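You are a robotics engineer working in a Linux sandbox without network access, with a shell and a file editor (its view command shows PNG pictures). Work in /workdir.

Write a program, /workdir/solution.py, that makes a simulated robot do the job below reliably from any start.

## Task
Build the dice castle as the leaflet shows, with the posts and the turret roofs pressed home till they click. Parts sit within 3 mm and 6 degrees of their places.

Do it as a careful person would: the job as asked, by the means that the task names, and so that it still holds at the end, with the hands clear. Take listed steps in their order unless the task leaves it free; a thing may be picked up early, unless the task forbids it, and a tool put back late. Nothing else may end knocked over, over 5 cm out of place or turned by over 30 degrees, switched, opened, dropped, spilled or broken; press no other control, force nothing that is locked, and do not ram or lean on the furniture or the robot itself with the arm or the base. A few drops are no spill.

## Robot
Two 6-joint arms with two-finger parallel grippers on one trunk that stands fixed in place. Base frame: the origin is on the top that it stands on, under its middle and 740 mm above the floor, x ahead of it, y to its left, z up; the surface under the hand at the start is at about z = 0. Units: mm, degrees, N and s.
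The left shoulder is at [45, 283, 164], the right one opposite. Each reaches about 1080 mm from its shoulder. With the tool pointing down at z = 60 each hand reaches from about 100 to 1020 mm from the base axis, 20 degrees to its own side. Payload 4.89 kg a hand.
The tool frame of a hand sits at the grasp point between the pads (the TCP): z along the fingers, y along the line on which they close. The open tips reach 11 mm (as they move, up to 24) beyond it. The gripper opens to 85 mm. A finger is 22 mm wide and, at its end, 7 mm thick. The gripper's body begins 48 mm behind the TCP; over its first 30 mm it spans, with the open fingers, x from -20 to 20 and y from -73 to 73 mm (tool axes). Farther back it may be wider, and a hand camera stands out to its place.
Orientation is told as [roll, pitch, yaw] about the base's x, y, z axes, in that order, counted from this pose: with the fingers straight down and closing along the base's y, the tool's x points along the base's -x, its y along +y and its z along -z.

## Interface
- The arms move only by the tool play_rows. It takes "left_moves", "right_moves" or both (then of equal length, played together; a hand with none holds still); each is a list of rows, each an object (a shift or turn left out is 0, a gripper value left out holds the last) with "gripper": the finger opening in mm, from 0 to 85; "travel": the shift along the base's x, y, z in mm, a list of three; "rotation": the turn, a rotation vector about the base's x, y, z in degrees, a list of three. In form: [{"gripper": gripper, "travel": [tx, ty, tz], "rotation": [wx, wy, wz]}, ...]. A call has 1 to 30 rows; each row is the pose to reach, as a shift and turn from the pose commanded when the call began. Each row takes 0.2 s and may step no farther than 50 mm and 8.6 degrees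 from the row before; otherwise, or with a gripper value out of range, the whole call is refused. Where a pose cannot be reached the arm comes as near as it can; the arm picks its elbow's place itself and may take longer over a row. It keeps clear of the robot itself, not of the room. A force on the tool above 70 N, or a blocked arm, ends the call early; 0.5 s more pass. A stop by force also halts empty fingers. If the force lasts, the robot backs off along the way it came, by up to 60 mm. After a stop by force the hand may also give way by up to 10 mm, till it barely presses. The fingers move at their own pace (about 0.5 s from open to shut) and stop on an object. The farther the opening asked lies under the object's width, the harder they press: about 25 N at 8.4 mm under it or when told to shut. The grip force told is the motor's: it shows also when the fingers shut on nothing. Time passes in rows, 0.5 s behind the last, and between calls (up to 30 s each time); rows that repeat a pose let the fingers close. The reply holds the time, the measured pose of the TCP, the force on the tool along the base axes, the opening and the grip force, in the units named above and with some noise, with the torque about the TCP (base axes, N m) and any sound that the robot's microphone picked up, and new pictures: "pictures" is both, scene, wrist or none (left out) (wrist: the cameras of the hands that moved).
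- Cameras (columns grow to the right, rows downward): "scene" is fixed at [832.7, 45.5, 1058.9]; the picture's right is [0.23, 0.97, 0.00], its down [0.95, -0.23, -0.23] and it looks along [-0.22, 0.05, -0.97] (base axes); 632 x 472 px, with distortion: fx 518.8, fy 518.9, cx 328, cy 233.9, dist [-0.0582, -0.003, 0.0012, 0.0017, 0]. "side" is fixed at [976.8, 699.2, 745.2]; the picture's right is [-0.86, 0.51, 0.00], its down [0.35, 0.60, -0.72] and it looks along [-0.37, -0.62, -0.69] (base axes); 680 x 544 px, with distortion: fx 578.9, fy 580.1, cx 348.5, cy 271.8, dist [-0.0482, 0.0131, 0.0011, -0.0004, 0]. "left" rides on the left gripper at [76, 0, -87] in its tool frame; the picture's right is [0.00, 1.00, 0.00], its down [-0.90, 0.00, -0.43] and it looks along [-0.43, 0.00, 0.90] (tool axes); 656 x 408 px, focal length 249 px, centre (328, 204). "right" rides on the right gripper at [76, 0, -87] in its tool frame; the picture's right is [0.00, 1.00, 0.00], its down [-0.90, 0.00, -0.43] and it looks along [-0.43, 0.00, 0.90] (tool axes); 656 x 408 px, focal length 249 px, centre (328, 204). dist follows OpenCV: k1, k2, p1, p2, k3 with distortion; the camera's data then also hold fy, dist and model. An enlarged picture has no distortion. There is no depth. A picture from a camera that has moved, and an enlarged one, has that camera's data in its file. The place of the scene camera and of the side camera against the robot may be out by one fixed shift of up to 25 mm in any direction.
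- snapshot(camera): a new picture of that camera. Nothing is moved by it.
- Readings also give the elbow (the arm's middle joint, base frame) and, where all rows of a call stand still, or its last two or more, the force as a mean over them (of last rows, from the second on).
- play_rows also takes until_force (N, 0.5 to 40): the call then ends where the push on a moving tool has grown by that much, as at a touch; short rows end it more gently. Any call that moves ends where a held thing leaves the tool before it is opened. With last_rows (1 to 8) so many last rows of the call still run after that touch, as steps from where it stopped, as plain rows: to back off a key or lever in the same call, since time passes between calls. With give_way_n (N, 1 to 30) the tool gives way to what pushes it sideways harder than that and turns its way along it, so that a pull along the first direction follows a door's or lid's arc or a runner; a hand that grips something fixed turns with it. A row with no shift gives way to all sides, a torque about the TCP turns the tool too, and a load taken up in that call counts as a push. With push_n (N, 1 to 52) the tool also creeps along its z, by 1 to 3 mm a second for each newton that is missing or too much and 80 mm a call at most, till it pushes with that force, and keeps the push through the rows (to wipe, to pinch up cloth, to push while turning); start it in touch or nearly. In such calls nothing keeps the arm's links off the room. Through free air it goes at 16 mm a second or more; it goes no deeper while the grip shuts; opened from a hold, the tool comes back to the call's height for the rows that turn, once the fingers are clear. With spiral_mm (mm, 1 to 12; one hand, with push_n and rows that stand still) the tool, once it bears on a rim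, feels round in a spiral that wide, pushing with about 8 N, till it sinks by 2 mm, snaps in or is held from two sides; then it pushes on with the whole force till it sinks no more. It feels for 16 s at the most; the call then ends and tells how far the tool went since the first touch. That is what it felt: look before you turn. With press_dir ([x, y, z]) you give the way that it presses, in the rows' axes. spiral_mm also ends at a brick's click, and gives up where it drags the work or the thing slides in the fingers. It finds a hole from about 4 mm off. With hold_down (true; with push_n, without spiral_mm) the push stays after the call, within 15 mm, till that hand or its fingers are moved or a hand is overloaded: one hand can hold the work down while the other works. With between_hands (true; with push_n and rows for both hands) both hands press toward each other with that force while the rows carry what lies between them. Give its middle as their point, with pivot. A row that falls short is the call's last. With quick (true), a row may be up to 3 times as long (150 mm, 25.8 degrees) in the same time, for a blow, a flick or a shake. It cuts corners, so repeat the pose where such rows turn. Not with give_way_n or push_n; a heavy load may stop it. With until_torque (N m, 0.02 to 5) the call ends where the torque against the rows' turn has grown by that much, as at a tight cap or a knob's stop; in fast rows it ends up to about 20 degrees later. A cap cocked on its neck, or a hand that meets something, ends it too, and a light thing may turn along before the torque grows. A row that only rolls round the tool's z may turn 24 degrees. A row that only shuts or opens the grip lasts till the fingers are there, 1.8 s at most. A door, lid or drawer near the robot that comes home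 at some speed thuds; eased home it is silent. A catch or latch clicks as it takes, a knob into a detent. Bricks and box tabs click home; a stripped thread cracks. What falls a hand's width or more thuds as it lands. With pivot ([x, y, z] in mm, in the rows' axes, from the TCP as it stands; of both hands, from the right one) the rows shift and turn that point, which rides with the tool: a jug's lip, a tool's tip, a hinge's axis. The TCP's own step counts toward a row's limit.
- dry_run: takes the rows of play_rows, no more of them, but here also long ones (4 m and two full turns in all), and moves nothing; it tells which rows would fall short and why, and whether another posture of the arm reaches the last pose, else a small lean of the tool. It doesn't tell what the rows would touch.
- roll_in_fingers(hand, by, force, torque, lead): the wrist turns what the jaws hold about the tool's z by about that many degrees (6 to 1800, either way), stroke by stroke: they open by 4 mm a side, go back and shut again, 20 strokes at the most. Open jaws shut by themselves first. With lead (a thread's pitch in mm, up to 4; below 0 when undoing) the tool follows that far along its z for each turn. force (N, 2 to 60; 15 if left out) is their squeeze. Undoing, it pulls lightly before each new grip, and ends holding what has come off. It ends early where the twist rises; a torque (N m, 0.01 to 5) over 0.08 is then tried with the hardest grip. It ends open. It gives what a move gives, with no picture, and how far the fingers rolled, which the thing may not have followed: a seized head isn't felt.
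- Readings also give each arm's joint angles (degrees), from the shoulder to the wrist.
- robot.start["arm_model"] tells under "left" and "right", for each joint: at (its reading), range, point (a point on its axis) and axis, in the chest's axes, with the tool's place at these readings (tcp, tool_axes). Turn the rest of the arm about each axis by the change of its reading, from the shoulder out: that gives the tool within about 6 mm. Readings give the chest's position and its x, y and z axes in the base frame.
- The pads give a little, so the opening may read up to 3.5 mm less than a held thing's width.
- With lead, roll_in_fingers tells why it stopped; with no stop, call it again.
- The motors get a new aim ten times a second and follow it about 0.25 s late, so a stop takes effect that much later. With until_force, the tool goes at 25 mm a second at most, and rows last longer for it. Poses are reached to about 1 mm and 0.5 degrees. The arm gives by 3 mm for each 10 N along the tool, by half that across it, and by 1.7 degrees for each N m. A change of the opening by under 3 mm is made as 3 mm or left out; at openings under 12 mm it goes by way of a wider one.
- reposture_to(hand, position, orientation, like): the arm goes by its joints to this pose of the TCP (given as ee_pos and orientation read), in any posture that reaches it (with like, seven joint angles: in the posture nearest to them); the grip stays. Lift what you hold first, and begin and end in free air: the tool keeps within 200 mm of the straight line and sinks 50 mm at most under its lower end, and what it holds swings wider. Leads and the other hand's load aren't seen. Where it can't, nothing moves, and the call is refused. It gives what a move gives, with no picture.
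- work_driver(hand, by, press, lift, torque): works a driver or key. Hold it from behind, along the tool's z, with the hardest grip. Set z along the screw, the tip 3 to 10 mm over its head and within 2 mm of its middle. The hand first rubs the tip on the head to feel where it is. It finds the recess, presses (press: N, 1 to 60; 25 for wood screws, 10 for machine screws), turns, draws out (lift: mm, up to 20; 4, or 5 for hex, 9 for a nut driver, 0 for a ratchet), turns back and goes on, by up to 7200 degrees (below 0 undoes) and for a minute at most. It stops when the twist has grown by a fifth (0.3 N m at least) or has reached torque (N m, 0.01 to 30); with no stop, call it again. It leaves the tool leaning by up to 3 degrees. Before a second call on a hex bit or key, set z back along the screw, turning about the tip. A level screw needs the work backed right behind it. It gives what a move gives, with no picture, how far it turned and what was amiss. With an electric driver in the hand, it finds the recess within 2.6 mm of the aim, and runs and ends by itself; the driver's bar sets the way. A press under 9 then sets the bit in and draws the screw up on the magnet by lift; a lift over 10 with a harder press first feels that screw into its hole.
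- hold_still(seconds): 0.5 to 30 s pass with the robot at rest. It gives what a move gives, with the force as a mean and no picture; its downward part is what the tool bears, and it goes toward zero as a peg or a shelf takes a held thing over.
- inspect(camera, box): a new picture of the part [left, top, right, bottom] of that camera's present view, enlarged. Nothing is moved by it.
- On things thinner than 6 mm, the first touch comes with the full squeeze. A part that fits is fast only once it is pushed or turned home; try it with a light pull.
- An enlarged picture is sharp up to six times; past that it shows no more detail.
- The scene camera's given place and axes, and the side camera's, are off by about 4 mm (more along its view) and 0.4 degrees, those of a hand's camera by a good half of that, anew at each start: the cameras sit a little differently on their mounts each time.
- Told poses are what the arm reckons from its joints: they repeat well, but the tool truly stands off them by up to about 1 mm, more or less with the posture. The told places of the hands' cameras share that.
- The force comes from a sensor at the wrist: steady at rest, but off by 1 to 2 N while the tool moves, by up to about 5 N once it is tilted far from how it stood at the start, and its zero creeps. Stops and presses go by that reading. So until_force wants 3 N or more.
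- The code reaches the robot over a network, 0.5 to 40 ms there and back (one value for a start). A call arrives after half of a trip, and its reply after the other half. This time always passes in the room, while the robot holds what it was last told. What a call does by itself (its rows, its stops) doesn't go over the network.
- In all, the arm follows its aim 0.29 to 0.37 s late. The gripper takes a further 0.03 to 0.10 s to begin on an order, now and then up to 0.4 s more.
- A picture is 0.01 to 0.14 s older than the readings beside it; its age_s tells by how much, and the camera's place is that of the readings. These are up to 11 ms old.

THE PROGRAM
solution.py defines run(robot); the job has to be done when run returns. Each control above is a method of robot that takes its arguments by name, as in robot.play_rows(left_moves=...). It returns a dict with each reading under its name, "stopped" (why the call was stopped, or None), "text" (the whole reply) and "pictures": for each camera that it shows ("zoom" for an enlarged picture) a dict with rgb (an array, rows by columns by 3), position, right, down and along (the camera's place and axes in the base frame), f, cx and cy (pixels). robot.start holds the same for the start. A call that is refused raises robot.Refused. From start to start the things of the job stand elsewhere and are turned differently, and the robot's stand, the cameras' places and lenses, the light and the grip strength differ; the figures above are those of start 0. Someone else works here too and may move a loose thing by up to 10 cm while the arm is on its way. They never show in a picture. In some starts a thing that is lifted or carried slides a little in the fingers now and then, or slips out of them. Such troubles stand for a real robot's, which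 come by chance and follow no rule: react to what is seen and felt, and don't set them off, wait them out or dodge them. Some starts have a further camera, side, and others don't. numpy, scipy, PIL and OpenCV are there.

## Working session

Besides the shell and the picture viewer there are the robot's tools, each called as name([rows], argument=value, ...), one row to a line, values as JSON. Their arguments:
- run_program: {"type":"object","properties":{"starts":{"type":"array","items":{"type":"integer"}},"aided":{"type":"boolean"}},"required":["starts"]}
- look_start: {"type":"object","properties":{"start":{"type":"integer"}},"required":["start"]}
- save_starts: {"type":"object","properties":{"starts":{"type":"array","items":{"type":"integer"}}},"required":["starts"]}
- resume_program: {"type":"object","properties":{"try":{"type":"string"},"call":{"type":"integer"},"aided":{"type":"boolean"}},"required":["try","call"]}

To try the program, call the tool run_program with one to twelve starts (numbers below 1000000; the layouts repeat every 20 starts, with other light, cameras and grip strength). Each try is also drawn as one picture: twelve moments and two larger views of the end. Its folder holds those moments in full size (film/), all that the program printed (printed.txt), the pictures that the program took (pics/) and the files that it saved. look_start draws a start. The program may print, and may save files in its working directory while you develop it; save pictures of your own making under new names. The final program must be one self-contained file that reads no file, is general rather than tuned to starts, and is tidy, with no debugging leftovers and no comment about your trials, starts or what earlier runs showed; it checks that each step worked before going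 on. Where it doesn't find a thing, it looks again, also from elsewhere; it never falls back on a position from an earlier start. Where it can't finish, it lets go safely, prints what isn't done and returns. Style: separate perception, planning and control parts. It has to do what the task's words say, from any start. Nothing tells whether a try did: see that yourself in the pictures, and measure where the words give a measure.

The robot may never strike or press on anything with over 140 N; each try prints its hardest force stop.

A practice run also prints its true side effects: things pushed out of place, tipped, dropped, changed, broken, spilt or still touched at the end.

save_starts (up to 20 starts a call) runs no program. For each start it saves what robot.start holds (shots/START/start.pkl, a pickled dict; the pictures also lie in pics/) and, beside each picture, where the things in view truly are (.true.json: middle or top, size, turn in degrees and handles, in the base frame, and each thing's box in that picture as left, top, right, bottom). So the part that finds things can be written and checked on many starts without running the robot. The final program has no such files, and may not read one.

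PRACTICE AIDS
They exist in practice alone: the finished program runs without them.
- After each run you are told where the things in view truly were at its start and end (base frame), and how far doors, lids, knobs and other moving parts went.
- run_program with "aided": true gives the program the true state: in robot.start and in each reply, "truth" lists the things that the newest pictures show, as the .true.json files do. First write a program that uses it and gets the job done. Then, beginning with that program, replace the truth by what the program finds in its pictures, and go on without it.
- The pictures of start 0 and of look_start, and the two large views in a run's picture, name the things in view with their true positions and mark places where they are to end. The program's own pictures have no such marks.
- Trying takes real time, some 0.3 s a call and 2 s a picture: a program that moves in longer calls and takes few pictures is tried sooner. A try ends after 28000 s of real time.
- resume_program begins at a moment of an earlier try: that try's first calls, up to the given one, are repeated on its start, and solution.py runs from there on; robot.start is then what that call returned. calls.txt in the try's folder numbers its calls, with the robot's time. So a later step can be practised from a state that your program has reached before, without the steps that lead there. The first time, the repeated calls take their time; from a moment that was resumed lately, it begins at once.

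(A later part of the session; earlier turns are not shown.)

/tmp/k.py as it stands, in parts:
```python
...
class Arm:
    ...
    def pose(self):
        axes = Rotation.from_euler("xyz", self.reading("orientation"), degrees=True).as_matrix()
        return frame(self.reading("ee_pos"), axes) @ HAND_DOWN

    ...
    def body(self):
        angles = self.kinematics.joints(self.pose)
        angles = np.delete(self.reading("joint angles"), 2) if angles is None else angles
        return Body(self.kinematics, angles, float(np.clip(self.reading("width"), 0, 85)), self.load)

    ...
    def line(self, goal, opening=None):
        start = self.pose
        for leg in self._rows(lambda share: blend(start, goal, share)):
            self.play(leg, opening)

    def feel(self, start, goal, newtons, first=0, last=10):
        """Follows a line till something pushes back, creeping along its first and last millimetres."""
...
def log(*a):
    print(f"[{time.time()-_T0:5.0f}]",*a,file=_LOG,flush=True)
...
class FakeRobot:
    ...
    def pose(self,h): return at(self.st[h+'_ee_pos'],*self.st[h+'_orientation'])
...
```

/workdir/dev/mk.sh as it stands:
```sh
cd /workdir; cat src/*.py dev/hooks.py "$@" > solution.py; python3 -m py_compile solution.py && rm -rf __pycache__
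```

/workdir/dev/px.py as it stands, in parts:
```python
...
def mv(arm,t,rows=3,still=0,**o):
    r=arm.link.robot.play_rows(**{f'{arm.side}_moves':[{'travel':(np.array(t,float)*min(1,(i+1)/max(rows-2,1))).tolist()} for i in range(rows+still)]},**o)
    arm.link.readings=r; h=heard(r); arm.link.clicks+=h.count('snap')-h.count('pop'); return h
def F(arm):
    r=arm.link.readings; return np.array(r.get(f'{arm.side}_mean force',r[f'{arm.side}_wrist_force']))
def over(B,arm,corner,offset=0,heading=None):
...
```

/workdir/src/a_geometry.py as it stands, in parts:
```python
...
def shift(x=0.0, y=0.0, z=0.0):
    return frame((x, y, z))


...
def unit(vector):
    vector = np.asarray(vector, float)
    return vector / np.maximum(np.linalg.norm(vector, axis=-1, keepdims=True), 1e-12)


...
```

```bash
cd /workdir; cut -c1-170 runs/032_start54/log.txt | tail -60
```

```text
[  613] TRIAL left (-36, -36) 0 [0.11 0.26 0.22] ['stopped', 'text', 't', 'left_ee_pos', 'left_orientation', 'left_wrist_force', 'left_mean force', 'left_ft_torque', 'lef
[  615]   #518 t1075.3 l {'until_force': 3} pos[546.8, -1.2, 207.1] F[-0.3, -0.4, 1.0] w0.0 stopped in row 12 (left hand): TOUCH 
[  617]    touch 207.2 ord[0. 0. 0.] d[0. 0. 0.] F[-0.4 -0.6  0.4] 
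[  620]    load ord[-0.3  0.2 -2.5] d[ 0.2  0.3 -0.2] F[-1.  -0.6  3.8] 
[  622]    load ord[-0.5  0.3 -5. ] d[-0.1  0.4 -0.4] F[-0.2 -0.8 10. ] 
[  624]    load ord[-0.8  0.5 -7.5] d[-0.1  0.4 -0.6] F[-0.2 -0.8 14. ] 
[  626]    load ord[ -1.    0.7 -10. ] d[ 0.   0.3 -0.6] F[-0.8 -0.5 18.4] 
[  628]    unld ord[-0.8  0.5 -7.5] d[-0.1  0.3 -0.5] F[-0.3 -0.6 14.4] 
[  631]    unld ord[-0.5  0.3 -5. ] d[ 0.2  0.2 -0.5] F[-1.6  0.  10.6] 
[  633]    unld ord[-0.3  0.2 -2.5] d[ 0.2  0.3 -0.3] F[-0.5 -0.6  4.6] 
[  636]    unld ord[0. 0. 0.] d[ 0.2  0.3 -0.1] F[-0.4 -0.7  0.6] 
[  637]    unld ord[ 0.3 -0.2  2.5] d[0.2 0.4 2.3] F[-0.3 -0.6 -0.1] 
[  640] TRIAL left (-36, -36) 3.5 [ 0.22 -0.01  0.02] 
[  642]   #522 t1101.2 l {'until_force': 3} pos[548.8, 1.8, 207.5] F[0.2, -0.4, 0.8] w0.0 stopped in row 12 (left hand): TOUCH 
[  644]    touch 207.5 ord[0. 0. 0.] d[0. 0. 0.] F[ 0.1 -0.2  0.6] 
[  646]    load ord[-0.3  0.2 -2.5] d[ 0.   0.  -0.1] F[-0.4  0.1  4.5] 
[  649]    load ord[-0.5  0.3 -5. ] d[-0.3  0.  -0.3] F[ 0.4  0.  10.4] pop
[  651]    load ord[-0.8  0.5 -7.5] d[-0.3 -0.1 -0.3] F[ 0.2  0.2 14.7] snap
[  653]    load ord[ -1.1   0.7 -10. ] d[-0.1 -0.1 -0.4] F[-0.8  0.3 20.6] 
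[  656]    unld ord[-0.8  0.5 -7.5] d[-0.1  0.  -0.3] F[-0.1 -0.4 15. ] 
[  658]    unld ord[-0.5  0.3 -5. ] d[-0.3  0.  -0.2] F[ 0.5 -0.3 10.7] 
[  660]    unld ord[-0.3  0.2 -2.5] d[ 0.1 -0.2 -0.2] F[-0.6  0.4  6.8] 
[  662]    unld ord[ 0. -0.  0.] d[ 0.1 -0.1  0. ] F[0.  0.  0.8] 
[  664]    unld ord[ 0.3 -0.2  2.5] d[ 0.1 -0.3  2.3] F[ 0.   0.2 -0.2] 
[  669] TRIAL right (-36, 36) 3.5 [0.24 0.43 0.29] 
[  671]   #526 t1129.8 r {'until_force': 3} pos[545.3, 74.4, 206.9] F[0.0, 0.4, 1.1] w0.0 stopped in row 12 (right hand): TOUCH 
[  673]    touch 206.9 ord[0. 0. 0.] d[0. 0. 0.] F[-0.2 -0.4  0.6] 
[  676]    load ord[-0.2 -0.2 -2.5] d[0. 0. 0.] F[-0.7 -0.7  4.4] 
[  678]    load ord[-0.5 -0.4 -5. ] d[-0.2 -0.4 -0.1] F[-0.1  1.3 10.1] 
[  681]    load ord[-0.7 -0.6 -7.5] d[-0.2 -0.5 -0.2] F[-0.3  1.4 14.2] 
[  683]    load ord[ -1.   -0.8 -10. ] d[-0.2 -0.4 -0.3] F[-1.2  0.7 20.2] 
[  686]    unld ord[-0.7 -0.6 -7.5] d[-0.2 -0.5 -0.2] F[-0.5  1.1 14.5] 
[  688]    unld ord[-0.5 -0.4 -5. ] d[ 0.  -0.3 -0.2] F[-1.1 -0.6 10.4] 
[  691]    unld ord[-0.2 -0.2 -2.5] d[ 0.1 -0.2 -0.1] F[-1.  -0.6  6.3] 
[  694]    unld ord[0. 0. 0.] d[ 0.1 -0.2  0. ] F[-0.2 -0.2  0.4] 
[  696]    unld ord[0.2 0.2 2.5] d[ 0.1 -0.2  2.6] F[ 0.   0.  -0.5] 
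```

```bash
cd /workdir; cat > dev/exp.py <<'EOF'
def load(arm,down,f0):
    hs=[mv(arm,10*down,6,2)]
    return hs
def cycle(arm,above,method):
    mv(arm,(0,0,0),3); f0=F(arm); c0=arm.link.clicks
    arm.feel(above,shift(z=-16)@above,3,first=8,last=8)
    p0=arm.pose[:3,3]; out=unit((p0-arm.body.centres[0])*(1,1,0)); down=-Z-0.125*out
    h1=mv(arm,11*down,7,2); fl=F(arm)-f0; c1=arm.link.clicks; hs=[]; fs=[]
    if method=='slow': hs.append(mv(arm,-14*down,16))
    if method=='mid': hs.append(mv(arm,-14*down,5))
    if method=='fast': hs.append(mv(arm,-35*down,1))
    if method=='fb':
        f=fl
        for k in range(9):
            s=np.clip(0.3*f,-0.5,0.5)*(1,1,0)-down*(np.clip(0.5*(f[2]-14),0,5) if f[2]>17 else 2)
            hs.append(mv(arm,s,3,2)); f=F(arm)-f0; fs.append(np.round(f,1).tolist())
            if f[2]<1: break
        hs.append(mv(arm,-5*down,4))
    log(f"CYC {arm.side} {method} z{p0[2]:.1f} load[{h1}] F{np.round(fl,1)} clicks {c0}>{c1}>{arm.link.clicks} {[h for h in hs if h]} {fs}")
    arm.line(above)
for side,corner,off in (('left',(-36,-36),0),('right',(-36,36),0)):
    arm=B.crew.arms[side]; above=over(B,arm,corner,off)
    for rep in range(5):
        for method in ('slow','mid','fast','fb'): cycle(arm,above,method)
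EOF
sh dev/mk.sh dev/trace.py dev/px.py
```

```text
(no output)
```

resume_program(try="031_start54", call=514, aided=true)

```text
start 54: the program ran to its end; ended at 1558 s after 257 calls; force stops 0; side effects: none; picture: runs/033_start54/film.png
truly, at the start (base frame, mm): dice ramp middle [716.0, -195.0, 26.0], turned -92.0 degrees; battlement ring middle [403.0, -199.0, 16.0], turned -72.0 degrees; gate wall middle [501.0, 175.0, 56.0], turned 90.0 degrees; plain wall middle [501.0, 275.0, 56.0], turned 90.0 degrees; window wall middle [530.0, 359.0, 62.0], turned -180.0 degrees; window wall middle [530.0, 419.0, 62.0], turned -180.0 degrees; orange baffle middle [612.0, 354.0, 27.0], turned 6.0 degrees; yellow baffle middle [631.0, 285.0, 58.0], turned 90.0 degrees; banner middle [730.0, 185.0, 44.0], turned 90.0 degrees; banner middle [730.0, 285.0, 44.0], turned 90.0 degrees; corner post middle [500.0, -95.0, 71.0], turned 90.0 degrees; corner post middle [500.0, -160.0, 71.0], turned 90.0 degrees; corner post middle [500.0, -225.0, 71.0], turned 90.0 degrees; corner post middle [500.0, -290.0, 71.0], turned 90.0 degrees; turret roof middle [498.0, 16.0, 14.0], turned 177.0 degrees; turret roof middle [535.0, -244.0, 14.0], turned -74.0 degrees
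truly, at the end (base frame, mm): dice ramp middle [584.0, 35.0, 29.0], turned 90.0 degrees; battlement ring middle [583.0, 35.0, 145.0], turned 1.0 degrees; gate wall middle [619.0, 35.0, 70.0], turned 90.0 degrees; plain wall middle [547.0, 34.0, 70.0], turned 90.0 degrees; window wall middle [584.0, -1.0, 76.0], turned -180.0 degrees; window wall middle [583.0, 71.0, 76.0], turned -179.0 degrees; orange baffle middle [603.0, 35.0, 98.0], turned 90.0 degrees; yellow baffle middle [564.0, 35.0, 109.0], turned 90.0 degrees; banner middle [730.0, 185.0, 44.0], turned 90.0 degrees; banner middle [730.0, 285.0, 44.0], turned 90.0 degrees; corner post middle [619.0, -1.0, 75.0], turned 90.0 degrees; corner post middle [619.0, 71.0, 75.0], turned 90.0 degrees; corner post middle [547.0, -1.0, 75.0], turned 90.0 degrees; corner post middle [547.0, 71.0, 75.0], turned 90.0 degrees; turret roof middle [498.0, 16.0, 14.0], turned 177.0 degrees; turret roof middle [535.0, -244.0, 14.0], turned -74.0 degrees
```

```bash
cd /workdir; grep CYC runs/033_start54/log.txt | cut -c9-260
```

```text
CYC left slow z207.1 load[] F[-0.8  0.1 20.6] clicks 6>6>6 [] []
CYC left mid z207.1 load[] F[-0.5  0.4 21.1] clicks 6>6>6 [] []
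CYC left fast z207.1 load[] F[-1.1  0.4 21.2] clicks 6>6>6 [] []
CYC left fb z207.2 load[] F[-1.3 -0.7 20.9] clicks 6>6>6 [] [[-0.1, 0.5, 15.2], [0.4, 0.4, 11.1], [1.1, 0.1, 7.0], [0.3, 0.7, 4.9], [-0.0, 0.7, 0.7]]
CYC left slow z207.1 load[] F[-0.3  0.7 20.7] clicks 6>6>6 [] []
CYC left mid z207.1 load[] F[-0.2  0.8 20.2] clicks 6>6>6 [] []
CYC left fast z207.1 load[] F[-0.9  0.6 21.2] clicks 6>6>6 [] []
CYC left fb z207.1 load[] F[ 1.  -0.3 20.8] clicks 6>6>6 [] [[0.8, 0.0, 15.2], [-0.3, 0.5, 11.2], [0.9, -0.2, 7.0], [0.3, 0.1, 4.7], [0.4, -0.0, 0.9]]
CYC left slow z207.1 load[] F[-0.2  0.2 20.5] clicks 6>6>6 [] []
CYC left mid z207.1 load[] F[-0.6  0.3 20.7] clicks 6>6>6 [] []
CYC left fast z207.2 load[] F[-1.8  0.5 21.2] clicks 6>6>6 [] []
CYC left fb z207.1 load[] F[-1.   0.9 20.5] clicks 6>6>6 [] [[0.3, 0.4, 14.9], [0.3, 0.5, 12.4], [0.8, 0.1, 8.5], [0.1, 0.5, 4.5], [0.1, 0.4, 0.6]]
CYC left slow z207.1 load[] F[-0.5 -0.7 20.4] clicks 6>6>6 [] []
CYC left mid z207.0 load[] F[-1.7 -1.3 21. ] clicks 6>6>6 [] []
CYC left fast z207.2 load[] F[ 0.1  0.1 20.8] clicks 6>6>6 [] []
CYC left fb z207.2 load[] F[-0.7  1.2 20.5] clicks 6>6>6 [] [[-0.4, -0.5, 15.0], [0.4, 0.3, 12.3], [0.9, 0.3, 8.4], [0.3, 0.7, 4.3], [0.4, 0.4, 0.1]]
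CYC left slow z207.1 load[] F[-1.9 -1.4 20.8] clicks 6>6>6 [] []
CYC left mid z207.0 load[] F[-1.8 -1.1 20.9] clicks 6>6>6 [] []
CYC left fast z207.1 load[] F[-0.9  0.6 20.6] clicks 6>6>6 [] []
CYC left fb z207.1 load[] F[-1.7 -0.8 20.9] clicks 6>6>6 [] [[-0.1, 0.2, 14.9], [0.4, -0.0, 10.8], [1.1, -0.4, 6.8], [0.4, 0.0, 2.9], [0.3, 0.0, 0.6]]
CYC right slow z207.1 load[] F[ 1.1  0.8 19.8] clicks 6>6>5 ['pop'] []
CYC right mid z206.9 load[snap] F[-0.  -0.  20.6] clicks 5>6>6 [] []
CYC right fast z207.1 load[] F[ 0.1  0.  20.6] clicks 6>6>6 [] []
CYC right fb z207.1 load[] F[-2.2  0.2 21.2] clicks 6>6>6 [] [[0.1, -0.0, 15.7], [0.0, 1.0, 11.6], [-0.4, 0.0, 7.7], [0.6, -0.9, 3.7], [-0.1, -0.1, 0.8]]
CYC right slow z207.0 load[] F[ 0.3 -0.6 20.8] clicks 6>6>6 [] []
CYC right mid z207.0 load[] F[ 0.1  1.6 20.9] clicks 6>6>6 [] []
CYC right fast z207.1 load[] F[-1.4  0.5 21. ] clicks 6>6>6 [] []
CYC right fb z207.0 load[] F[-0.4  0.7 21.1] clicks 6>6>6 [] [[0.1, 1.0, 15.7], [1.0, -0.4, 11.4], [0.4, -0.5, 7.4], [0.4, -0.2, 3.6], [0.6, 0.2, 1.0]]
CYC right slow z206.8 load[] F[ 0.1 -0.  22.2] clicks 6>6>6 [] []
CYC right mid z207.0 load[] F[ 1.  -0.2 20.6] clicks 6>6>5 ['pop'] []
CYC right fast z206.9 load[snap] F[ 0.8 -0.1 22. ] clicks 5>6>6 [] []
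CYC right fb z206.9 load[] F[-0.9  0.8 20.2] clicks 6>6>6 [] [[0.7, 0.2, 16.7], [-0.2, -0.6, 12.4], [0.2, 0.8, 8.4], [-0.2, -0.1, 4.4], [0.1, -0.0, 0.5]]
CYC right slow z207.2 load[] F[-1.2  1.3 20. ] clicks 6>6>6 [] []
CYC right mid z206.8 load[] F[ 0.8  1.4 20.9] clicks 6>6>6 [] []
CYC right fast z206.9 load[] F[ 1.6  0.2 20. ] clicks 6>6>6 [] []
CYC right fb z206.8 load[] F[-1.1  0.3 21.7] clicks 6>6>6 [] [[1.1, 0.0, 14.4], [0.9, 0.9, 10.1], [0.2, -0.6, 6.2], [0.2, -0.7, 2.5], [0.4, -0.6, -0.1]]
CYC right slow z206.9 load[] F[ 0.2  1.1 20.8] clicks 6>6>6 [] []
CYC right mid z207.0 load[] F[-0.6  1.3 19.9] clicks 6>6>6 [] []
CYC right fast z207.0 load[] F[ 0.3  0.5 20.6] clicks 6>6>6 [] []
CYC right fb z206.8 load[] F[ 0.3  0.1 20.9] clicks 6>6>6 [] [[0.0, 1.0, 15.7], [0.4, -0.8, 11.6], [-0.2, -0.6, 7.5], [-0.4, -0.4, 3.5], [-0.4, -0.2, 1.3], [-0.6, -0.0, -0.5]]
```

```bash
cd /workdir; grep -nE "STEP" runs/031_start54/log.txt | cut -c1-80; awk '/STEP 12/{f=1} f' runs/031_start54/log.txt | grep -vE "plan|fit|look|Fit" | cut -c9-150 | sed -n 20,110p
```

```text
3:[  158] STEP 0 ramp
27:[  223] STEP 1 post
47:[  258] STEP 2 post
67:[  285] STEP 3 post
87:[  313] STEP 4 post
107:[  346] STEP 5 plain wall
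126:[  374] STEP 6 gate wall
145:[  404] STEP 7 window wall
170:[  496] STEP 8 window wall
190:[  525] STEP 9 orange baffle
217:[  636] STEP 10 yellow baffle
236:[  667] STEP 11 ring
257:[  709] STEP 12 roof
282:[  765] STEP 13 roof
322:[  923] STEP 14 roof
369:[ 1189] STEP 15 roof
463:[ 1652] STEP 16 banner
482:[ 1677] STEP 17 banner
  #455 t979.2 r {} pos[545.6, 71.5, 226.3] F[-0.2, 0.2, -0.4] w0.0 heard: pop 
  #458 t984.6 r {'until_force': 3} pos[547.5, 71.4, 206.9] F[0.0, 0.2, 0.9] w0.0 stopped in row 12 (right hand): TOUCH 
  #461 t988.4 r {} pos[547.2, 71.4, 206.7] F[1.1, 0.4, 21.1] w0.0 heard: snap 
  #462 t989.3 r {} pos[549.2, 71.8, 230.4] F[-0.2, -0.2, 0.2] w0.0 heard: pop 
  #465 t995.0 r {'until_force': 3} pos[546.7, -0.6, 206.9] F[0.1, 0.2, 1.1] w0.0 stopped in row 12 (right hand): TOUCH 
  #467 t997.6 r {} pos[546.5, -0.7, 206.4] F[0.9, 0.5, 13.7] w0.0 heard: pop 
  #468 t998.9 r {} pos[546.6, -0.5, 206.4] F[0.5, -0.1, 20.4] w0.0 heard: snap 
  #476 t1008.6 r {} pos[548.6, 0.6, 226.6] F[-0.3, 0.0, 0.0] w0.0 heard: pop 
  #479 t1014.1 r {'until_force': 3} pos[546.6, -1.7, 206.8] F[0.3, 0.3, 1.0] w0.0 stopped in row 12 (right hand): TOUCH 
  #482 t1018.0 r {} pos[546.6, -1.8, 206.3] F[-0.6, 0.6, 20.6] w0.0 heard: snap 
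  #484 t1020.5 r {} pos[546.3, -1.4, 206.1] F[0.8, -2.0, 30.8] w0.0 heard: pop 
  #485 t1021.8 r {} pos[546.4, -1.7, 206.1] F[-0.1, 0.9, 30.5] w0.0 heard: snap 
  #492 t1032.5 r {'until_force': 3} pos[618.7, 71.0, 180.7] F[0.4, -0.1, 1.5] w0.0 stopped in row 12 (right hand): TOUCH 
  #502 t1046.8 r {'until_force': 3} pos[618.8, -1.5, 180.8] F[0.0, 0.3, 0.1] w0.0 stopped in row 12 (right hand): TOUCH 
  #511 t1059.9 r {'until_force': 3} pos[547.4, 71.5, 206.9] F[-0.8, 0.0, 0.5] w0.0 stopped in row 12 (right hand): TOUCH 
  #513 t1062.5 r {} pos[547.0, 71.3, 206.5] F[0.9, 0.6, 14.8] w0.0 heard: snap 
   truth-model [ -49.2  -55.  -152.6] tilt 115 turn None clicks 6
STATE 14 call 514 t 1063.3
STEP 14 roof
  search roof 3 views -> [512.   21.8  22.1] rpy[175.1  64.3  17.7] tilt 116 s0.74 truth-model [-0.3  0.  -0.9] tilt 115 turn None (2s)
  #529 t1119.4 l {'until_force': 5} pos[501.5, 16.7, 34.4] F[-0.6, 0.0, 0.2] w39.3 heard: pop, pop 
  #533 t1130.4 l {} pos[735.1, -170.8, 445.5] F[-0.4, -0.2, 0.5] w23.9 heard: pop, pop 
  #535 t1138.6 l {'until_force': 4} pos[614.9, -158.9, 34.1] F[0.2, -0.1, 0.5] w23.9 stopped in row 23 (left hand): TOUCH 
  search roof 3 views -> [ 537.7 -228.9   21.3] rpy[-170.8   65.9   90.1] tilt 114 s0.78 truth-model [-0.1 -0.1 -0.6] tilt 115 turn None (2s)
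  #549 t1183.9 r {'until_force': 5} pos[536.4, -255.5, 29.3] F[-1.4, 1.8, 0.3] w38.7  
  #560 t1207.9 r {'until_force': 6} pos[626.8, -17.4, 172.3] F[-1.8, 0.7, 0.8] w23.9 stopped in row 10 (right hand): TOUCH 
  #568 t1224.7 l {'until_force': 3} pos[619.2, -1.1, 208.0] F[0.7, -0.1, 0.9] w0.0 stopped in row 11 (left hand): TOUCH 
  #571 t1228.5 l {} pos[619.0, -1.0, 206.9] F[0.4, -0.2, 17.2] w0.0 heard: snap, snap 
  #575 t1233.2 l {} pos[619.9, -2.5, 225.0] F[0.2, 0.0, 0.0] w0.0 heard: pop 
  #578 t1238.8 l {'until_force': 3} pos[618.9, -1.7, 207.1] F[0.1, 0.1, 0.5] w0.0 stopped in row 12 (left hand): TOUCH 
  #581 t1242.6 l {} pos[619.0, -1.6, 206.7] F[-0.3, 0.2, 19.5] w0.0 heard: snap 
  #588 t1253.2 l {'until_force': 3} pos[547.6, 71.3, 207.0] F[0.4, 0.0, 0.6] w0.0 stopped in row 12 (left hand): TOUCH 
  #590 t1255.8 l {} pos[547.6, 71.4, 206.7] F[0.1, 0.1, 14.6] w0.0 heard: snap 
  #596 t1263.0 l {} pos[549.2, 69.8, 226.0] F[0.1, -0.2, -0.1] w0.0 heard: pop 
  #599 t1268.3 l {'until_force': 3} pos[547.3, 71.1, 207.1] F[0.5, 0.0, 0.6] w0.0 stopped in row 11 (left hand): TOUCH 
  #601 t1270.8 l {} pos[547.2, 71.2, 206.7] F[0.2, 0.0, 14.5] w0.0 heard: snap 
  #608 t1279.5 l {} pos[548.1, 69.7, 225.9] F[0.2, -0.1, -0.3] w0.0 heard: pop 
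  #611 t1285.2 l {'until_force': 3} pos[546.9, -1.5, 207.0] F[0.3, 0.2, 0.9] w0.0 stopped in row 12 (left hand): TOUCH 
  #614 t1289.1 l {} pos[546.9, -1.3, 206.6] F[-1.0, 0.3, 20.7] w0.0 heard: snap 
  #621 t1299.7 l {'until_force': 3} pos[619.8, 71.5, 181.0] F[0.2, -0.2, 0.6] w0.0 stopped in row 11 (left hand): TOUCH 
  #624 t1303.5 l {} pos[619.9, 71.5, 181.0] F[-0.9, -0.2, 20.8] w0.0 heard: snap 
  #630 t1312.6 l {'until_force': 3} pos[619.4, -0.8, 207.2] F[0.9, -0.3, 1.2] w0.0 stopped in row 12 (left hand): TOUCH 
  #637 t1321.5 l {} pos[619.4, -0.8, 206.5] F[-1.2, -1.2, 31.6] w0.0 heard: pop 
  #638 t1322.8 l {} pos[619.1, -0.8, 206.5] F[0.6, -0.3, 31.3] w0.0 heard: snap 
  #646 t1334.8 l {'until_force': 3} pos[546.3, 71.2, 207.1] F[0.3, 0.0, 0.5] w0.0 stopped in row 12 (left hand): TOUCH 
  #649 t1338.6 l {} pos[546.1, 71.3, 206.6] F[0.1, 0.0, 20.5] w0.0 heard: snap 
   truth-model [-0.1  1.1  0.4] tilt 0 turn None clicks 7
STATE 15 call 650 t 1339.5
STEP 15 roof
  search roof 3 views -> [ 623.  -168.8   21.9] rpy[178.6  64.6 -48.7] tilt 115 s0.71 truth-model [-0.8 -0.2 -0.8] tilt 115 turn None (1s)
  #662 t1383.3 r {'until_force': 5} pos[608.5, -153.3, 32.0] F[-0.4, -2.0, -0.1] w37.7  
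  #667 t1402.0 r {'until_force': 4} pos[595.4, -157.0, 33.1] F[-0.2, -0.5, 0.9] w23.9 stopped in row 24 (right hand): TOUCH 
  search roof 3 views -> [ 602.7 -156.3    6.4] rpy[ 1.  -1.   5.9] tilt 1 s0.72 truth-model [ 0.6 -0.4  0. ] tilt 0 turn None (1s)
  #684 t1448.4 l {'until_force': 5} pos[603.0, -156.8, 33.6] F[0.4, -0.2, -0.3] w38.7  
  #696 t1471.9 l {'until_force': 6} pos[619.4, 72.2, 178.5] F[0.3, -0.8, 0.5] w23.9 stopped in row 11 (left hand): TOUCH 
  #699 t1475.7 l {} pos[618.6, 72.5, 177.4] F[1.4, -1.8, 17.8] w23.9 heard: snap 
  #700 t1477.0 l {} pos[618.1, 72.7, 177.4] F[1.1, -1.3, 2.1] w23.9 heard: pop, pop, pop 
  #707 t1486.7 l {'until_force': 3} pos[619.2, 70.7, 206.8] F[0.0, -0.6, 0.5] w0.0 stopped in row 12 (left hand): TOUCH 
  #710 t1490.5 l {} pos[619.2, 70.8, 206.6] F[-0.5, -0.3, 19.6] w0.0 heard: snap 
  #716 t1497.7 l {} pos[621.6, 70.9, 226.3] F[0.5, -0.7, -0.4] w0.0 heard: pop 
  #719 t1503.3 l {'until_force': 3} pos[619.0, 70.4, 207.1] F[0.3, -0.4, 0.9] w0.0 stopped in row 12 (left hand): TOUCH 
  #721 t1505.8 l {} pos[618.9, 70.6, 207.0] F[0.4, -0.5, 14.3] w0.0 heard: snap 
  #726 t1511.8 l {} pos[621.2, 70.7, 226.2] F[-0.3, -0.4, -0.7] w0.0 heard: pop 
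  #731 t1525.1 l {'until_force': 3} pos[619.4, -1.1, 207.0] F[0.5, -0.4, 0.7] w0.0 stopped in row 12 (left hand): TOUCH 
  #734 t1528.9 l {} pos[619.3, -1.0, 206.7] F[-0.3, 0.0, 20.1] w0.0 heard: snap 
  #742 t1540.9 l {'until_force': 3} pos[547.0, 70.9, 206.9] F[0.0, -0.5, 0.6] w0.0 stopped in row 12 (left hand): TOUCH 
  #745 t1544.7 l {} pos[546.7, 71.1, 206.5] F[0.0, -0.5, 20.8] w0.0 heard: snap 
  #753 t1556.4 l {'until_force': 3} pos[547.5, -1.1, 207.1] F[0.3, 0.0, 0.6] w0.0 stopped in row 12 (left hand): TOUCH 
  #760 t1564.9 l {} pos[548.0, -2.8, 225.7] F[0.7, -0.5, -0.4] w0.0 heard: pop 
  #763 t1570.4 l {'until_force': 3} pos[547.2, -0.7, 207.2] F[0.3, -0.5, 0.4] w0.0 stopped in row 12 (left hand): TOUCH 
  #766 t1574.2 l {} pos[547.2, -0.8, 206.8] F[-0.9, 0.1, 21.0] w0.0 heard: snap 
  #770 t1578.9 l {} pos[549.1, -2.7, 225.4] F[-0.4, -0.3, -0.6] w0.0 heard: pop 
  #773 t1584.9 l {'until_force': 3} pos[618.9, 70.9, 207.0] F[0.0, -0.8, 0.4] w0.0 stopped in row 12 (left hand): TOUCH 
  #776 t1588.8 l {} pos[618.9, 71.0, 206.7] F[-0.6, -0.8, 20.4] w0.0 heard: snap 
  #783 t1597.7 l {} pos[619.1, 70.4, 206.5] F[-1.2, -0.5, 30.3] w0.0 heard: pop 
  #784 t1599.0 l {} pos[619.0, 70.4, 206.6] F[-0.4, -1.5, 29.9] w0.0 heard: snap 
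  #789 t1606.8 l {'until_force': 3} pos[619.1, -1.1, 207.2] F[0.6, -0.3, 0.2] w0.0 stopped in row 12 (left hand): TOUCH 
  #792 t1610.7 l {} pos[619.3, -0.8, 206.7] F[-0.6, -0.6, 17.9] w0.0 heard: pop 
  #793 t1611.9 l {} pos[619.1, -0.8, 206.7] F[0.6, -0.5, 24.9] w0.0 heard: snap 
  #796 t1615.4 l {} pos[620.1, -2.5, 225.5] F[0.1, -0.6, -0.5] w0.0 heard: pop 
  #799 t1620.9 l {'until_force': 3} pos[618.9, -1.6, 207.0] F[0.3, -1.0, 1.0] w0.0 stopped in row 12 (left hand): TOUCH 
  #802 t1624.8 l {} pos[618.9, -1.6, 206.7] F[-0.7, -0.3, 19.5] w0.0 heard: snap 
  #808 t1634.3 l {'until_force': 3} pos[547.3, 70.9, 207.3] F[0.4, -1.2, 1.0] w0.0 stopped in row 12 (left hand): TOUCH 
  #816 t1644.5 l {} pos[546.8, 70.9, 206.4] F[1.1, 0.4, 31.7] w0.0 heard: pop 
  #817 t1645.7 l {} pos[547.1, 70.8, 206.4] F[-0.4, -0.4, 32.1] w0.0 heard: snap 
  #819 t1647.9 l {} pos[550.8, 70.2, 226.0] F[-0.3, -0.3, -1.0] w0.0 heard: pop 
  #822 t1653.4 l {'until_force': 3} pos[547.1, 70.1, 207.1] F[0.4, -1.1, 0.8] w0.0 stopped in row 12 (left hand): TOUCH 
  #824 t1656.0 l {} pos[547.1, 70.1, 206.9] F[0.4, -0.9, 14.9] w0.0 heard: snap 
  #836 t1670.9 l {} pos[550.0, 70.0, 227.1] F[0.0, -0.9, -0.8] w0.0 heard: pop 
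  #839 t1676.6 l {'until_force': 3} pos[547.7, -0.9, 206.9] F[0.1, -0.4, 0.1] w0.0 stopped in row 12 (left hand): TOUCH 
  #841 t1679.1 l {} pos[547.3, -0.8, 206.6] F[0.8, -0.6, 13.9] w0.0 heard: snap 
```

```bash
cd /workdir; for r in runs/031_start60 runs/031_start72 runs/031_start55 runs/031_start56 runs/031_start57; do echo == $r; grep -E "STEP|heard" $r/log.txt | cut -c9-120 | awk '/STEP/{s=$2;next}{gsub(/pos\[/,"");printf "%s:%s %s\n", s, $1, substr($0,index($0,"{"))}' | grep -E "pop" | cut -c1-110; done; echo; grep -hE "heard: snap" runs/031_start*/log.txt | sed -E 's/.*F\[[^,]*, [^,]*, ([-0-9.]*)\] w([0-9.]*).*/\1 \2/' | awk '{k=($2<1?"tip":($2<18?"post":"roof")); b=int($1/3)*3; c[k" "b]++}END{for(i in c)print i,c[i]}' | sort -k1,1 -k2,2n | tr '\n' ';'
```

```text
== runs/031_start60
6:#187 {'until_force': 6} 619.4, 36.4, 123.6] F[-0.7, 0.4, 0.3] w3.1 heard: pop / stopped in row 30
7:#206 {'until_force': 6} 584.4, -1.9, 135.4] F[0.1, -0.6, 1.1] w3.1 heard: pop / stopped in row 30
10:#326 {'until_force': 6} 547.9, 35.5, 140.9] F[-0.5, 0.1, 1.1] w9.9 heard: pop / stopped in row 28
12:#451 {} 547.4, -1.3, 178.4] F[-1.5, 0.7, 14.4] w24.5 heard: pop 
12:#453 {} 547.0, -1.5, 177.7] F[-0.6, 0.5, 5.1] w24.5 heard: pop 
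13:#505 {'until_force': 6} 548.4, 69.8, 177.6] F[-0.3, 0.1, 1.1] w24.5 heard: pop / stopped in row 
14:#567 {} 620.6, -1.8, 176.9] F[-2.5, 0.7, 13.8] w24.5 heard: pop 
15:#615 {} 620.6, 70.7, 179.1] F[-0.1, -1.2, 6.6] w24.5 heard: pop 
15:#617 {} 620.9, 70.5, 177.8] F[-0.6, -0.3, 15.8] w24.5 heard: snap, pop 
15:#619 {} 621.2, 70.3, 177.4] F[-0.6, 0.5, 3.7] w24.5 heard: pop 
15:#631 {} 621.6, 70.6, 227.4] F[-0.6, -0.3, -1.7] w0.0 heard: pop 
== runs/031_start72
5:#176 {'until_force': 6} 547.0, 134.4, 124.7] F[0.6, -0.2, 0.7] w3.3 heard: pop / stopped in row 3
7:#214 {'until_force': 6} 583.3, 100.1, 135.1] F[0.8, 0.6, 0.2] w3.3 heard: pop / stopped in row 30
8:#251 {'until_force': 6} 582.5, 170.3, 135.1] F[0.4, -0.5, 0.1] w3.3 heard: pop / stopped in row 3
12:#374 {} 546.4, 98.4, 176.2] F[1.3, 1.9, 17.7] w24.4 heard: pop 
12:#376 {} 546.4, 98.8, 176.3] F[-0.1, 0.1, 4.7] w24.4 heard: pop 
== runs/031_start55
6:#213 {'until_force': 6} 620.3, 36.5, 234.3] F[0.6, 0.0, -0.4] w3.1 heard: pop / stopped in row 12
6:#218 {'until_force': 6} 619.2, 36.6, 124.5] F[0.0, 0.2, 1.6] w3.1 heard: pop / stopped in row 30 
10:#307 {'until_force': 6} 547.5, 34.5, 140.6] F[0.8, -0.6, 1.3] w9.9 heard: pop / stopped in row 28
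15:#507 {} 618.8, 71.4, 177.5] F[0.4, -0.2, 6.9] w24.5 heard: pop 
15:#510 {} 618.4, 71.2, 176.5] F[2.2, -0.3, 4.3] w24.5 heard: pop 
== runs/031_start56
7:#215 {'until_force': 6} 584.5, -1.7, 135.5] F[-0.2, -0.4, 1.5] w3.3 heard: pop / stopped in row 3
12:#345 {'until_force': 6} 548.2, -1.0, 178.1] F[0.5, 0.2, 2.0] w23.7 heard: pop / stopped in row 11
14:#448 {} 619.2, -0.8, 206.3] F[-1.4, 0.1, 18.0] w0.0 heard: snap, pop 
14:#451 {} 620.5, 0.3, 225.5] F[0.1, 0.2, -0.3] w0.0 heard: pop 
== runs/031_start57
15:#511 {'until_force': 6} 620.0, 70.1, 178.0] F[0.4, 0.7, 0.8] w23.7 heard: pop / stopped in row 1

post 0 5;post 12 5;post 18 19;roof 0 3;roof 3 1;roof 6 2;roof 12 1;roof 15 5;roof 18 8;roof 24 2;tip 12 12;tip 15 4;tip 18 30;tip 21 3;tip 24 3;tip 27 3;tip 30 7;
```

```bash
cd /workdir; cat src/f_plan.py
```

```text
# ======================================================================================
# Planning: the arms' kinematics, free room, and routes
# ======================================================================================

class Kinematics:
    """Closed-form model of one six-joint arm; a left arm is handled as a mirrored right one."""

    def __init__(self, model, chest):
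        point, axis = np.array(model["point"]) + chest, np.array(model["axis"])
        self.mirror = np.diag([1.0, np.sign(axis[0][2]), 1.0, 1.0])
        self.foot = apply(self.mirror, point[0])
        self.limits = np.delete(np.array(model["range"]), 2, axis=0)
        across = lambda a, b, along: np.linalg.norm(np.cross(point[a] - point[b], unit(axis[along])))
        self.upper, self.fore, self.neck = across(3, 1, 1), across(4, 3, 1), across(6, 5, 6)
        self.offset = abs((point[5] - point[0]) @ axis[1])
        self.shoulder = abs((point[1] - point[0]) @ axis[1])
        self.tool = abs((np.array(model["tcp"]) + chest - point[5]) @ axis[6])

    def joints(self, pose):
        """Joint angles for a tool pose with the elbow up, or None where it is out of reach."""
        pose = self.mirror @ pose @ np.diag([1.0, self.mirror[1, 1], 1.0, 1.0])
        x_tool, z_tool = pose[:3, 0], pose[:3, 2]
        wrist = pose[:3, 3] - self.tool * z_tool - self.foot
        radius = np.hypot(wrist[0], wrist[1])
        if radius <= self.offset:
            return None
        pan = np.arctan2(wrist[1], wrist[0]) - np.arcsin(self.offset / radius)
        out, inward = np.array([np.cos(pan), np.sin(pan), 0]), np.array([-np.sin(pan), np.cos(pan), 0])
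        swing = np.arccos(np.clip(z_tool @ inward, -1, 1))
        neck = unit(np.cross(z_tool, inward))
        knuckle = wrist - self.neck * neck
        reach, height = knuckle @ out, knuckle[2]
        bend = (reach ** 2 + height ** 2 - self.upper ** 2 - self.fore ** 2) / (2 * self.upper * self.fore)
        if abs(bend) >= 1:
            return None
        elbow = np.arccos(bend)
        lift = np.arctan2(reach, height) - np.arctan2(self.fore * np.sin(elbow), self.upper + self.fore * bend)
        pitch = lift + elbow - np.arctan2(-neck[2], neck @ out)
        roll = np.arctan2(x_tool @ np.cross(neck, z_tool), -x_tool @ neck)
        angles = np.degrees([pan, lift, elbow, pitch, swing, roll])
        angles[3] = (angles[3] - self.limits[3, 0]) % 360 + self.limits[3, 0]
        return angles

    def chain(self, angles):
        """The tool pose and the corners of the arm's links, from the shoulder to the wrist."""
        pan, lift, elbow, pitch, swing, roll = np.radians(angles)
        out, inward = np.array([np.cos(pan), np.sin(pan), 0]), np.array([-np.sin(pan), np.cos(pan), 0])
        lean = lambda angle: out * np.sin(angle) + Z * np.cos(angle)
        neck = lean(lift + elbow - pitch + np.pi / 2)
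        bend = self.foot + self.upper * lean(lift)
        knuckle = bend + self.fore * lean(lift + elbow)
        wrist = knuckle + self.offset * inward + self.neck * neck
        z_tool = inward * np.cos(swing) + np.cross(inward, neck) * np.sin(swing)
        x_tool = np.cross(neck, z_tool) * np.sin(roll) - neck * np.cos(roll)
        pose = frame(wrist + self.tool * z_tool, np.column_stack([x_tool, np.cross(z_tool, x_tool), z_tool]))
        corners = [self.foot + self.shoulder * inward, bend + self.shoulder * inward, bend, knuckle,
                   knuckle + self.offset * inward, wrist]
        return self.mirror @ pose @ np.diag([1.0, self.mirror[1, 1], 1.0, 1.0]), apply(self.mirror, corners)

    def reach(self, pose):
        """Joint angles for a pose that keeps well off the limits and singularities, else None."""
        angles = self.joints(pose)
        if angles is None or np.any(angles < self.limits[:, 0] + 5) or np.any(angles > self.limits[:, 1] - 5):
            return None
        return angles if angles[2] > 22 and 18 < angles[4] < 162 else None

    def leg(self, start, end):
        """The joint angles for each share of a move: in a straight line if it is a pure lift, else joint by joint."""
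        first, last = self.chain(start)[0], self.chain(end)[0]
        if np.allclose(first[:2], last[:2], atol=1e-3):
            return lambda share: self.joints(blend(first, last, share))
        return lambda share: start + share * (end - start)

    def between(self, corners, step):
        """Joint angles along a route, about a step apart."""
        return [angles for start, end in zip(corners, corners[1:])
                for angles in map(self.leg(start, end), np.linspace(0, 1, int(stride(start, end) / step) + 2))]


@functools.lru_cache(maxsize=None)
def rod_shape(length, radius):
    return Shape([lathe([(radius, -0.8 * radius), (radius, length + 0.8 * radius)], sides=8)])


def fingertip(opening):
    """How far the finger tips reach beyond the TCP."""
    return float(np.sqrt(57.5 ** 2 - (opening / 2 - 5.7) ** 2) - 33)


@functools.lru_cache(maxsize=None)
def hand_shape(opening, with_camera=True):
    half, tip = opening / 2, fingertip(opening)
    solids = [box((-20, 20), (-74, 74), (-100, -48)), lathe([(41, -300), (41, -97)], sides=12)]
    if with_camera:
        solids.append(box((36, 103), (-17, 17), (-137, -81)))
    for side in (-1, 1):
        across = lambda inner, outer: (side * inner, side * outer)
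        solids += [box((-11, 11), across(half, half + 7.5), (tip - 37.5, tip)),
                   box((-9, 9), across(half + 7, half + 14), (tip - 40, tip - 6)),
                   box((-14.5, 14.5), across(half + 2, half + 34), (tip - 54, tip - 36)),
                   box((-20, 20), across(half + 2, half / 2 + 55), (-52, tip - 48))]
    return Shape(solids, skin_step=10)


class Body:
    """An arm at some joint angles: its links as rows of balls, its hand, and the thing in it (posed in the tool)."""

    BALLS = block_diag(*(np.linspace((1, 0), (0, 1), count) for count in (3, 7, 7, 3, 11, 4, 4, 2)))
    UPPER_ARM, WRIST = np.s_[:17], np.s_[31:]

    def __init__(self, kinematics, angles, opening, load=None):
        self.kinematics, self.angles, self.opening, self.load = kinematics, angles, opening, load
        self.tool, (shoulder, upper, elbow, fore, knuckle, wrist) = kinematics.chain(angles)
        inward, middle = unit(elbow - upper), (shoulder + upper) / 2
        self.links = np.array([         # both ends of each, with the radii there
            [(*shoulder + 50 * inward, 62), (*shoulder - 22 * inward, 62)], [(*shoulder, 46), (*middle, 46)],
            [(*middle, 46), (*upper + 30 * inward, 64)], [(*upper - 22 * inward, 60), (*elbow, 60)],
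            [(*elbow, 46), (*fore, 46)], [(*fore + 20 * inward, 44), (*knuckle, 44)],
            [(*knuckle + 22 * unit(knuckle - wrist), 44), (*wrist, 44)],
            [(*wrist, 44), (*wrist - 20 * self.tool[:3, 2], 44)]])
        balls = self.BALLS @ self.links.reshape(-1, 4)
        self.centres, self.radii = balls[:, :3], balls[:, 3]
        self.solids = [(hand_shape(round(opening)), self.tool)] + ([(load.shape, self.tool @ load.pose)] if load else [])

    def at(self, pose):
        """The same arm with its tool at that pose, or None where it can't reach."""
        angles = self.kinematics.reach(pose)
        return None if angles is None else self.bent(angles)

    def bent(self, angles):
        return Body(self.kinematics, angles, self.opening, self.load)

    def holding(self, opening, load=None):
        return Body(self.kinematics, self.angles, opening, load)

    def skin(self):
        return np.vstack([apply(pose, shape.skin) for shape, pose in self.solids])

    @property
    def lowest(self):
        return min(apply(pose, shape.vertices)[:, 2].min() for shape, pose in self.solids)

    def screens(self, own_camera=False):
        """The arm as (shape, pose) pairs that stand in a camera's way."""
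        rods = [(rod_shape(round(float(np.linalg.norm(end - start))), radius), shift(*start) @ align(Z, end - start))
                for (start, end), radius in zip(self.links[:, :, :3], self.links[:, 0, 3])]
        return [(hand_shape(round(self.opening), not own_camera), self.tool)] + rods

    def gap_to(self, other, cap):
        """The free distance to the other arm; links keep farther apart than hands."""
        radii = self.radii.copy()
        radii[self.UPPER_ARM] = 66
        links = np.min(cdist(self.centres, other.centres) - radii[:, None] - radii)
        if links > 400:
            return cap
        hands = [np.min(cdist(a.skin[::3], b.centres) - radii) for a, b in ((self, other), (other, self))]
        tips = [shape.clearance(apply(inverse(pose), other.skin), cap + 5) for shape, pose in self.solids]
        return min(links - 30, min(hands) - 20, min(tips) - 5)


class Room:
    """What an arm has to keep clear of: the table, the things on it, and the other arm."""

    CLUTTER = 16        # the height of flat things that may lie about the mat

    def __init__(self, mat, leaflet, things, other=None):
        self.mat, self.other = mat, other
        self.board = apply(leaflet.pose, leaflet.shape.skin) if leaflet else np.full((1, 3), 1e4)
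        self.points = np.vstack([apply(thing.pose, thing.shape.skin) for thing in things] + [self.board])
        self.tree, self.board_tree = cKDTree(self.points), cKDTree(self.board)

    def gap_of(self, shape, pose, cap):
        """The free distance (at most cap) between a posed shape and the table or anything on it."""
        corners = apply(pose, shape.vertices)
        low, high = corners.min(axis=0) - cap, corners.max(axis=0) + cap
        gap = min(cap, np.min(corners[:, 2] - self.mat.height(corners)) + 0.7) if low[2] < MAT_THICKNESS else cap
        near = self.points[np.all((self.points > low) & (self.points < high), axis=1)]
        return shape.clearance(apply(inverse(pose), near), gap) if gap > 0 else gap

    def gap(self, body, cap):
        """The free distance (at most cap) round an arm, less the extra room that its links need."""
        centres, radii = body.centres[body.UPPER_ARM.stop:], body.radii[body.UPPER_ARM.stop:]
        distances = np.minimum(self.tree.query(centres, distance_upper_bound=80 + cap)[0], centres[:, 2] - MAT_THICKNESS)
        corners, own = body.solids[0][0].vertices, np.s_[:body.WRIST.start + 3]
        hand = apply(body.tool, corners)
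        gap = min(cap, np.min(distances - radii) - 10, np.min(cdist(hand, body.centres[own]) - body.radii[own]),
                  hand[corners[:, 2] < -80, 2].min() - self.CLUTTER)
        for shape, pose in body.solids:
            gap = self.gap_of(shape, pose, gap) if gap > 0 else gap
        return min(gap, body.gap_to(self.other, gap)) if self.other and gap > 0 else gap

    def brush(self, body):
        """How far the upper arm comes into the room that it should leave to the leaflet."""
        distances = self.board_tree.query(body.centres[body.UPPER_ARM], distance_upper_bound=100)[0]
        return max(0.0, np.max(body.radii[body.UPPER_ARM] + 8 - distances))

    def route(self, body, goal):
        """Joint angles to go through, from where the arm is to the goal pose; None if no way is found."""
        end = body.at(goal)
        return end and Passage(self, body, end).route()


JOINT_LEVERS = np.radians([600, 550, 450, 250, 200, 90])    # about how far the hand moves for a degree of each


def stride(start, end):
    """Roughly how far the hand and the links move between two sets of joint angles."""
    return float(np.abs(end - start) @ JOINT_LEVERS)


class Passage:
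    """The search for a way between two postures.

    A way keeps a margin, or near its ends what the ends have. Away from them it leads over the top of everything,
    since things may have been moved since they were seen.
    """

    MARGIN, HEIGHTS = 14, (165, 205, 270, 340)

    def __init__(self, room, start, end):
        self.room, self.ends, self.kinematics = room, (start, end), start.kinematics
        self.gaps = [room.gap(body, self.MARGIN) for body in self.ends]
        self.lows = [body.lowest for body in self.ends]
        self.brush = max(map(room.brush, self.ends))

    def is_free(self, angles):
        body = self.ends[0].bent(angles)
        offsets = [body.tool[:3, 3] - end.tool[:3, 3] for end in self.ends]
        need = min(gap + 0.12 * max(np.linalg.norm(offset) - 40, 0) for gap, offset in zip(self.gaps, offsets))
        floor = min(low - 15 + 1.5 * max(np.hypot(*offset[:2]) - 40, 0) for low, offset in zip(self.lows, offsets))
        return (body.lowest >= min(floor, 135) and self.room.brush(body) <= self.brush + 3
                and self.room.gap(body, self.MARGIN) >= min(need, self.MARGIN) - 1.5)

    def passable(self, corners):
        return all(map(self.is_free, np.random.default_rng(0).permutation(self.kinematics.between(corners, 16))))

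    def lifts(self, index):
        """Ways straight up from one end, to each of the heights, as far as they are free."""
        body, ways = self.ends[index], []
        for height in self.HEIGHTS:
            top = self.kinematics.reach(shift(z=max(height - self.lows[index], 0)) @ body.tool)
            is_open = top is not None and self.passable([ways[-1][-1] if ways else body.angles, top])
            ways.append([body.angles, top] if is_open else ways[-1] if ways else [body.angles])
        return ways

    def route(self):
        start, end = self.ends
        if np.hypot(*(end.tool - start.tool)[:2, 3]) < 80 and self.passable([start.angles, end.angles]):
            return [start.angles, end.angles]
        trees = [self.lifts(0), self.lifts(1)]
        for out, back in zip(*trees):
            if self.passable([out[-1], back[-1]]):
                return out + back[::-1]
        return self._explore([tree + [[body.angles]] for tree, body in zip(trees, self.ends)])

    def _explore(self, trees):
        """Grows a tree of free ways from each end, toward random postures and toward each other, till they meet."""
        dice, (start, end) = np.random.default_rng(0), self.ends
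        for attempt in range(500):
            target = dice.normal(start.angles + dice.uniform() * (end.angles - start.angles), (14, 16, 18, 30, 30, 50))
            target = self.kinematics.reach(self.kinematics.chain(target)[0])
            if target is not None:
                first = self._grow(trees[attempt % 2], target)
                second = self._grow(trees[1 - attempt % 2], first[-1])
                if np.allclose(first[-1], second[-1]):
                    return self._shortened((first + second[-2::-1])[::1 - 2 * (attempt % 2)])
        return None

    def _grow(self, tree, target):
        way = min(tree, key=lambda way: stride(way[-1], target))
        free = list(itertools.takewhile(self.is_free, self.kinematics.between([way[-1], target], 16)[1:]))
        if free:
            tree.append(way := way + free[-1:])
        return way

    def _shortened(self, corners):
        for index in range(len(corners) - 1, 1, -1):
            if self.passable([corners[0], corners[index]]):
                return corners[:1] + self._shortened(corners[index:])
        return corners[:1] + self._shortened(corners[1:]) if len(corners) > 2 else corners


def keeps_off(body, others, gap):
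    return all(body.gap_to(other, gap) >= gap for other in others)


def parking_places(body, room):
    """Free postures high over an arm's own end of the mat, the nearest first."""
    side = np.sign(body.centres[0, 1])
    places = [body.at(shift(*room.mat.spot(x, side * y, z)) @ HAND_DOWN)
              for x, y, z in itertools.product((-0.8, 0, 0.8), (0.55, 0.8, 1.05, 1.3), (270, 350))]
    places = sorted(filter(None, places), key=lambda place: stride(body.angles, place.angles))
    return (place for place in places if room.brush(place) == 0 and room.gap(place, 30) >= 30)
```

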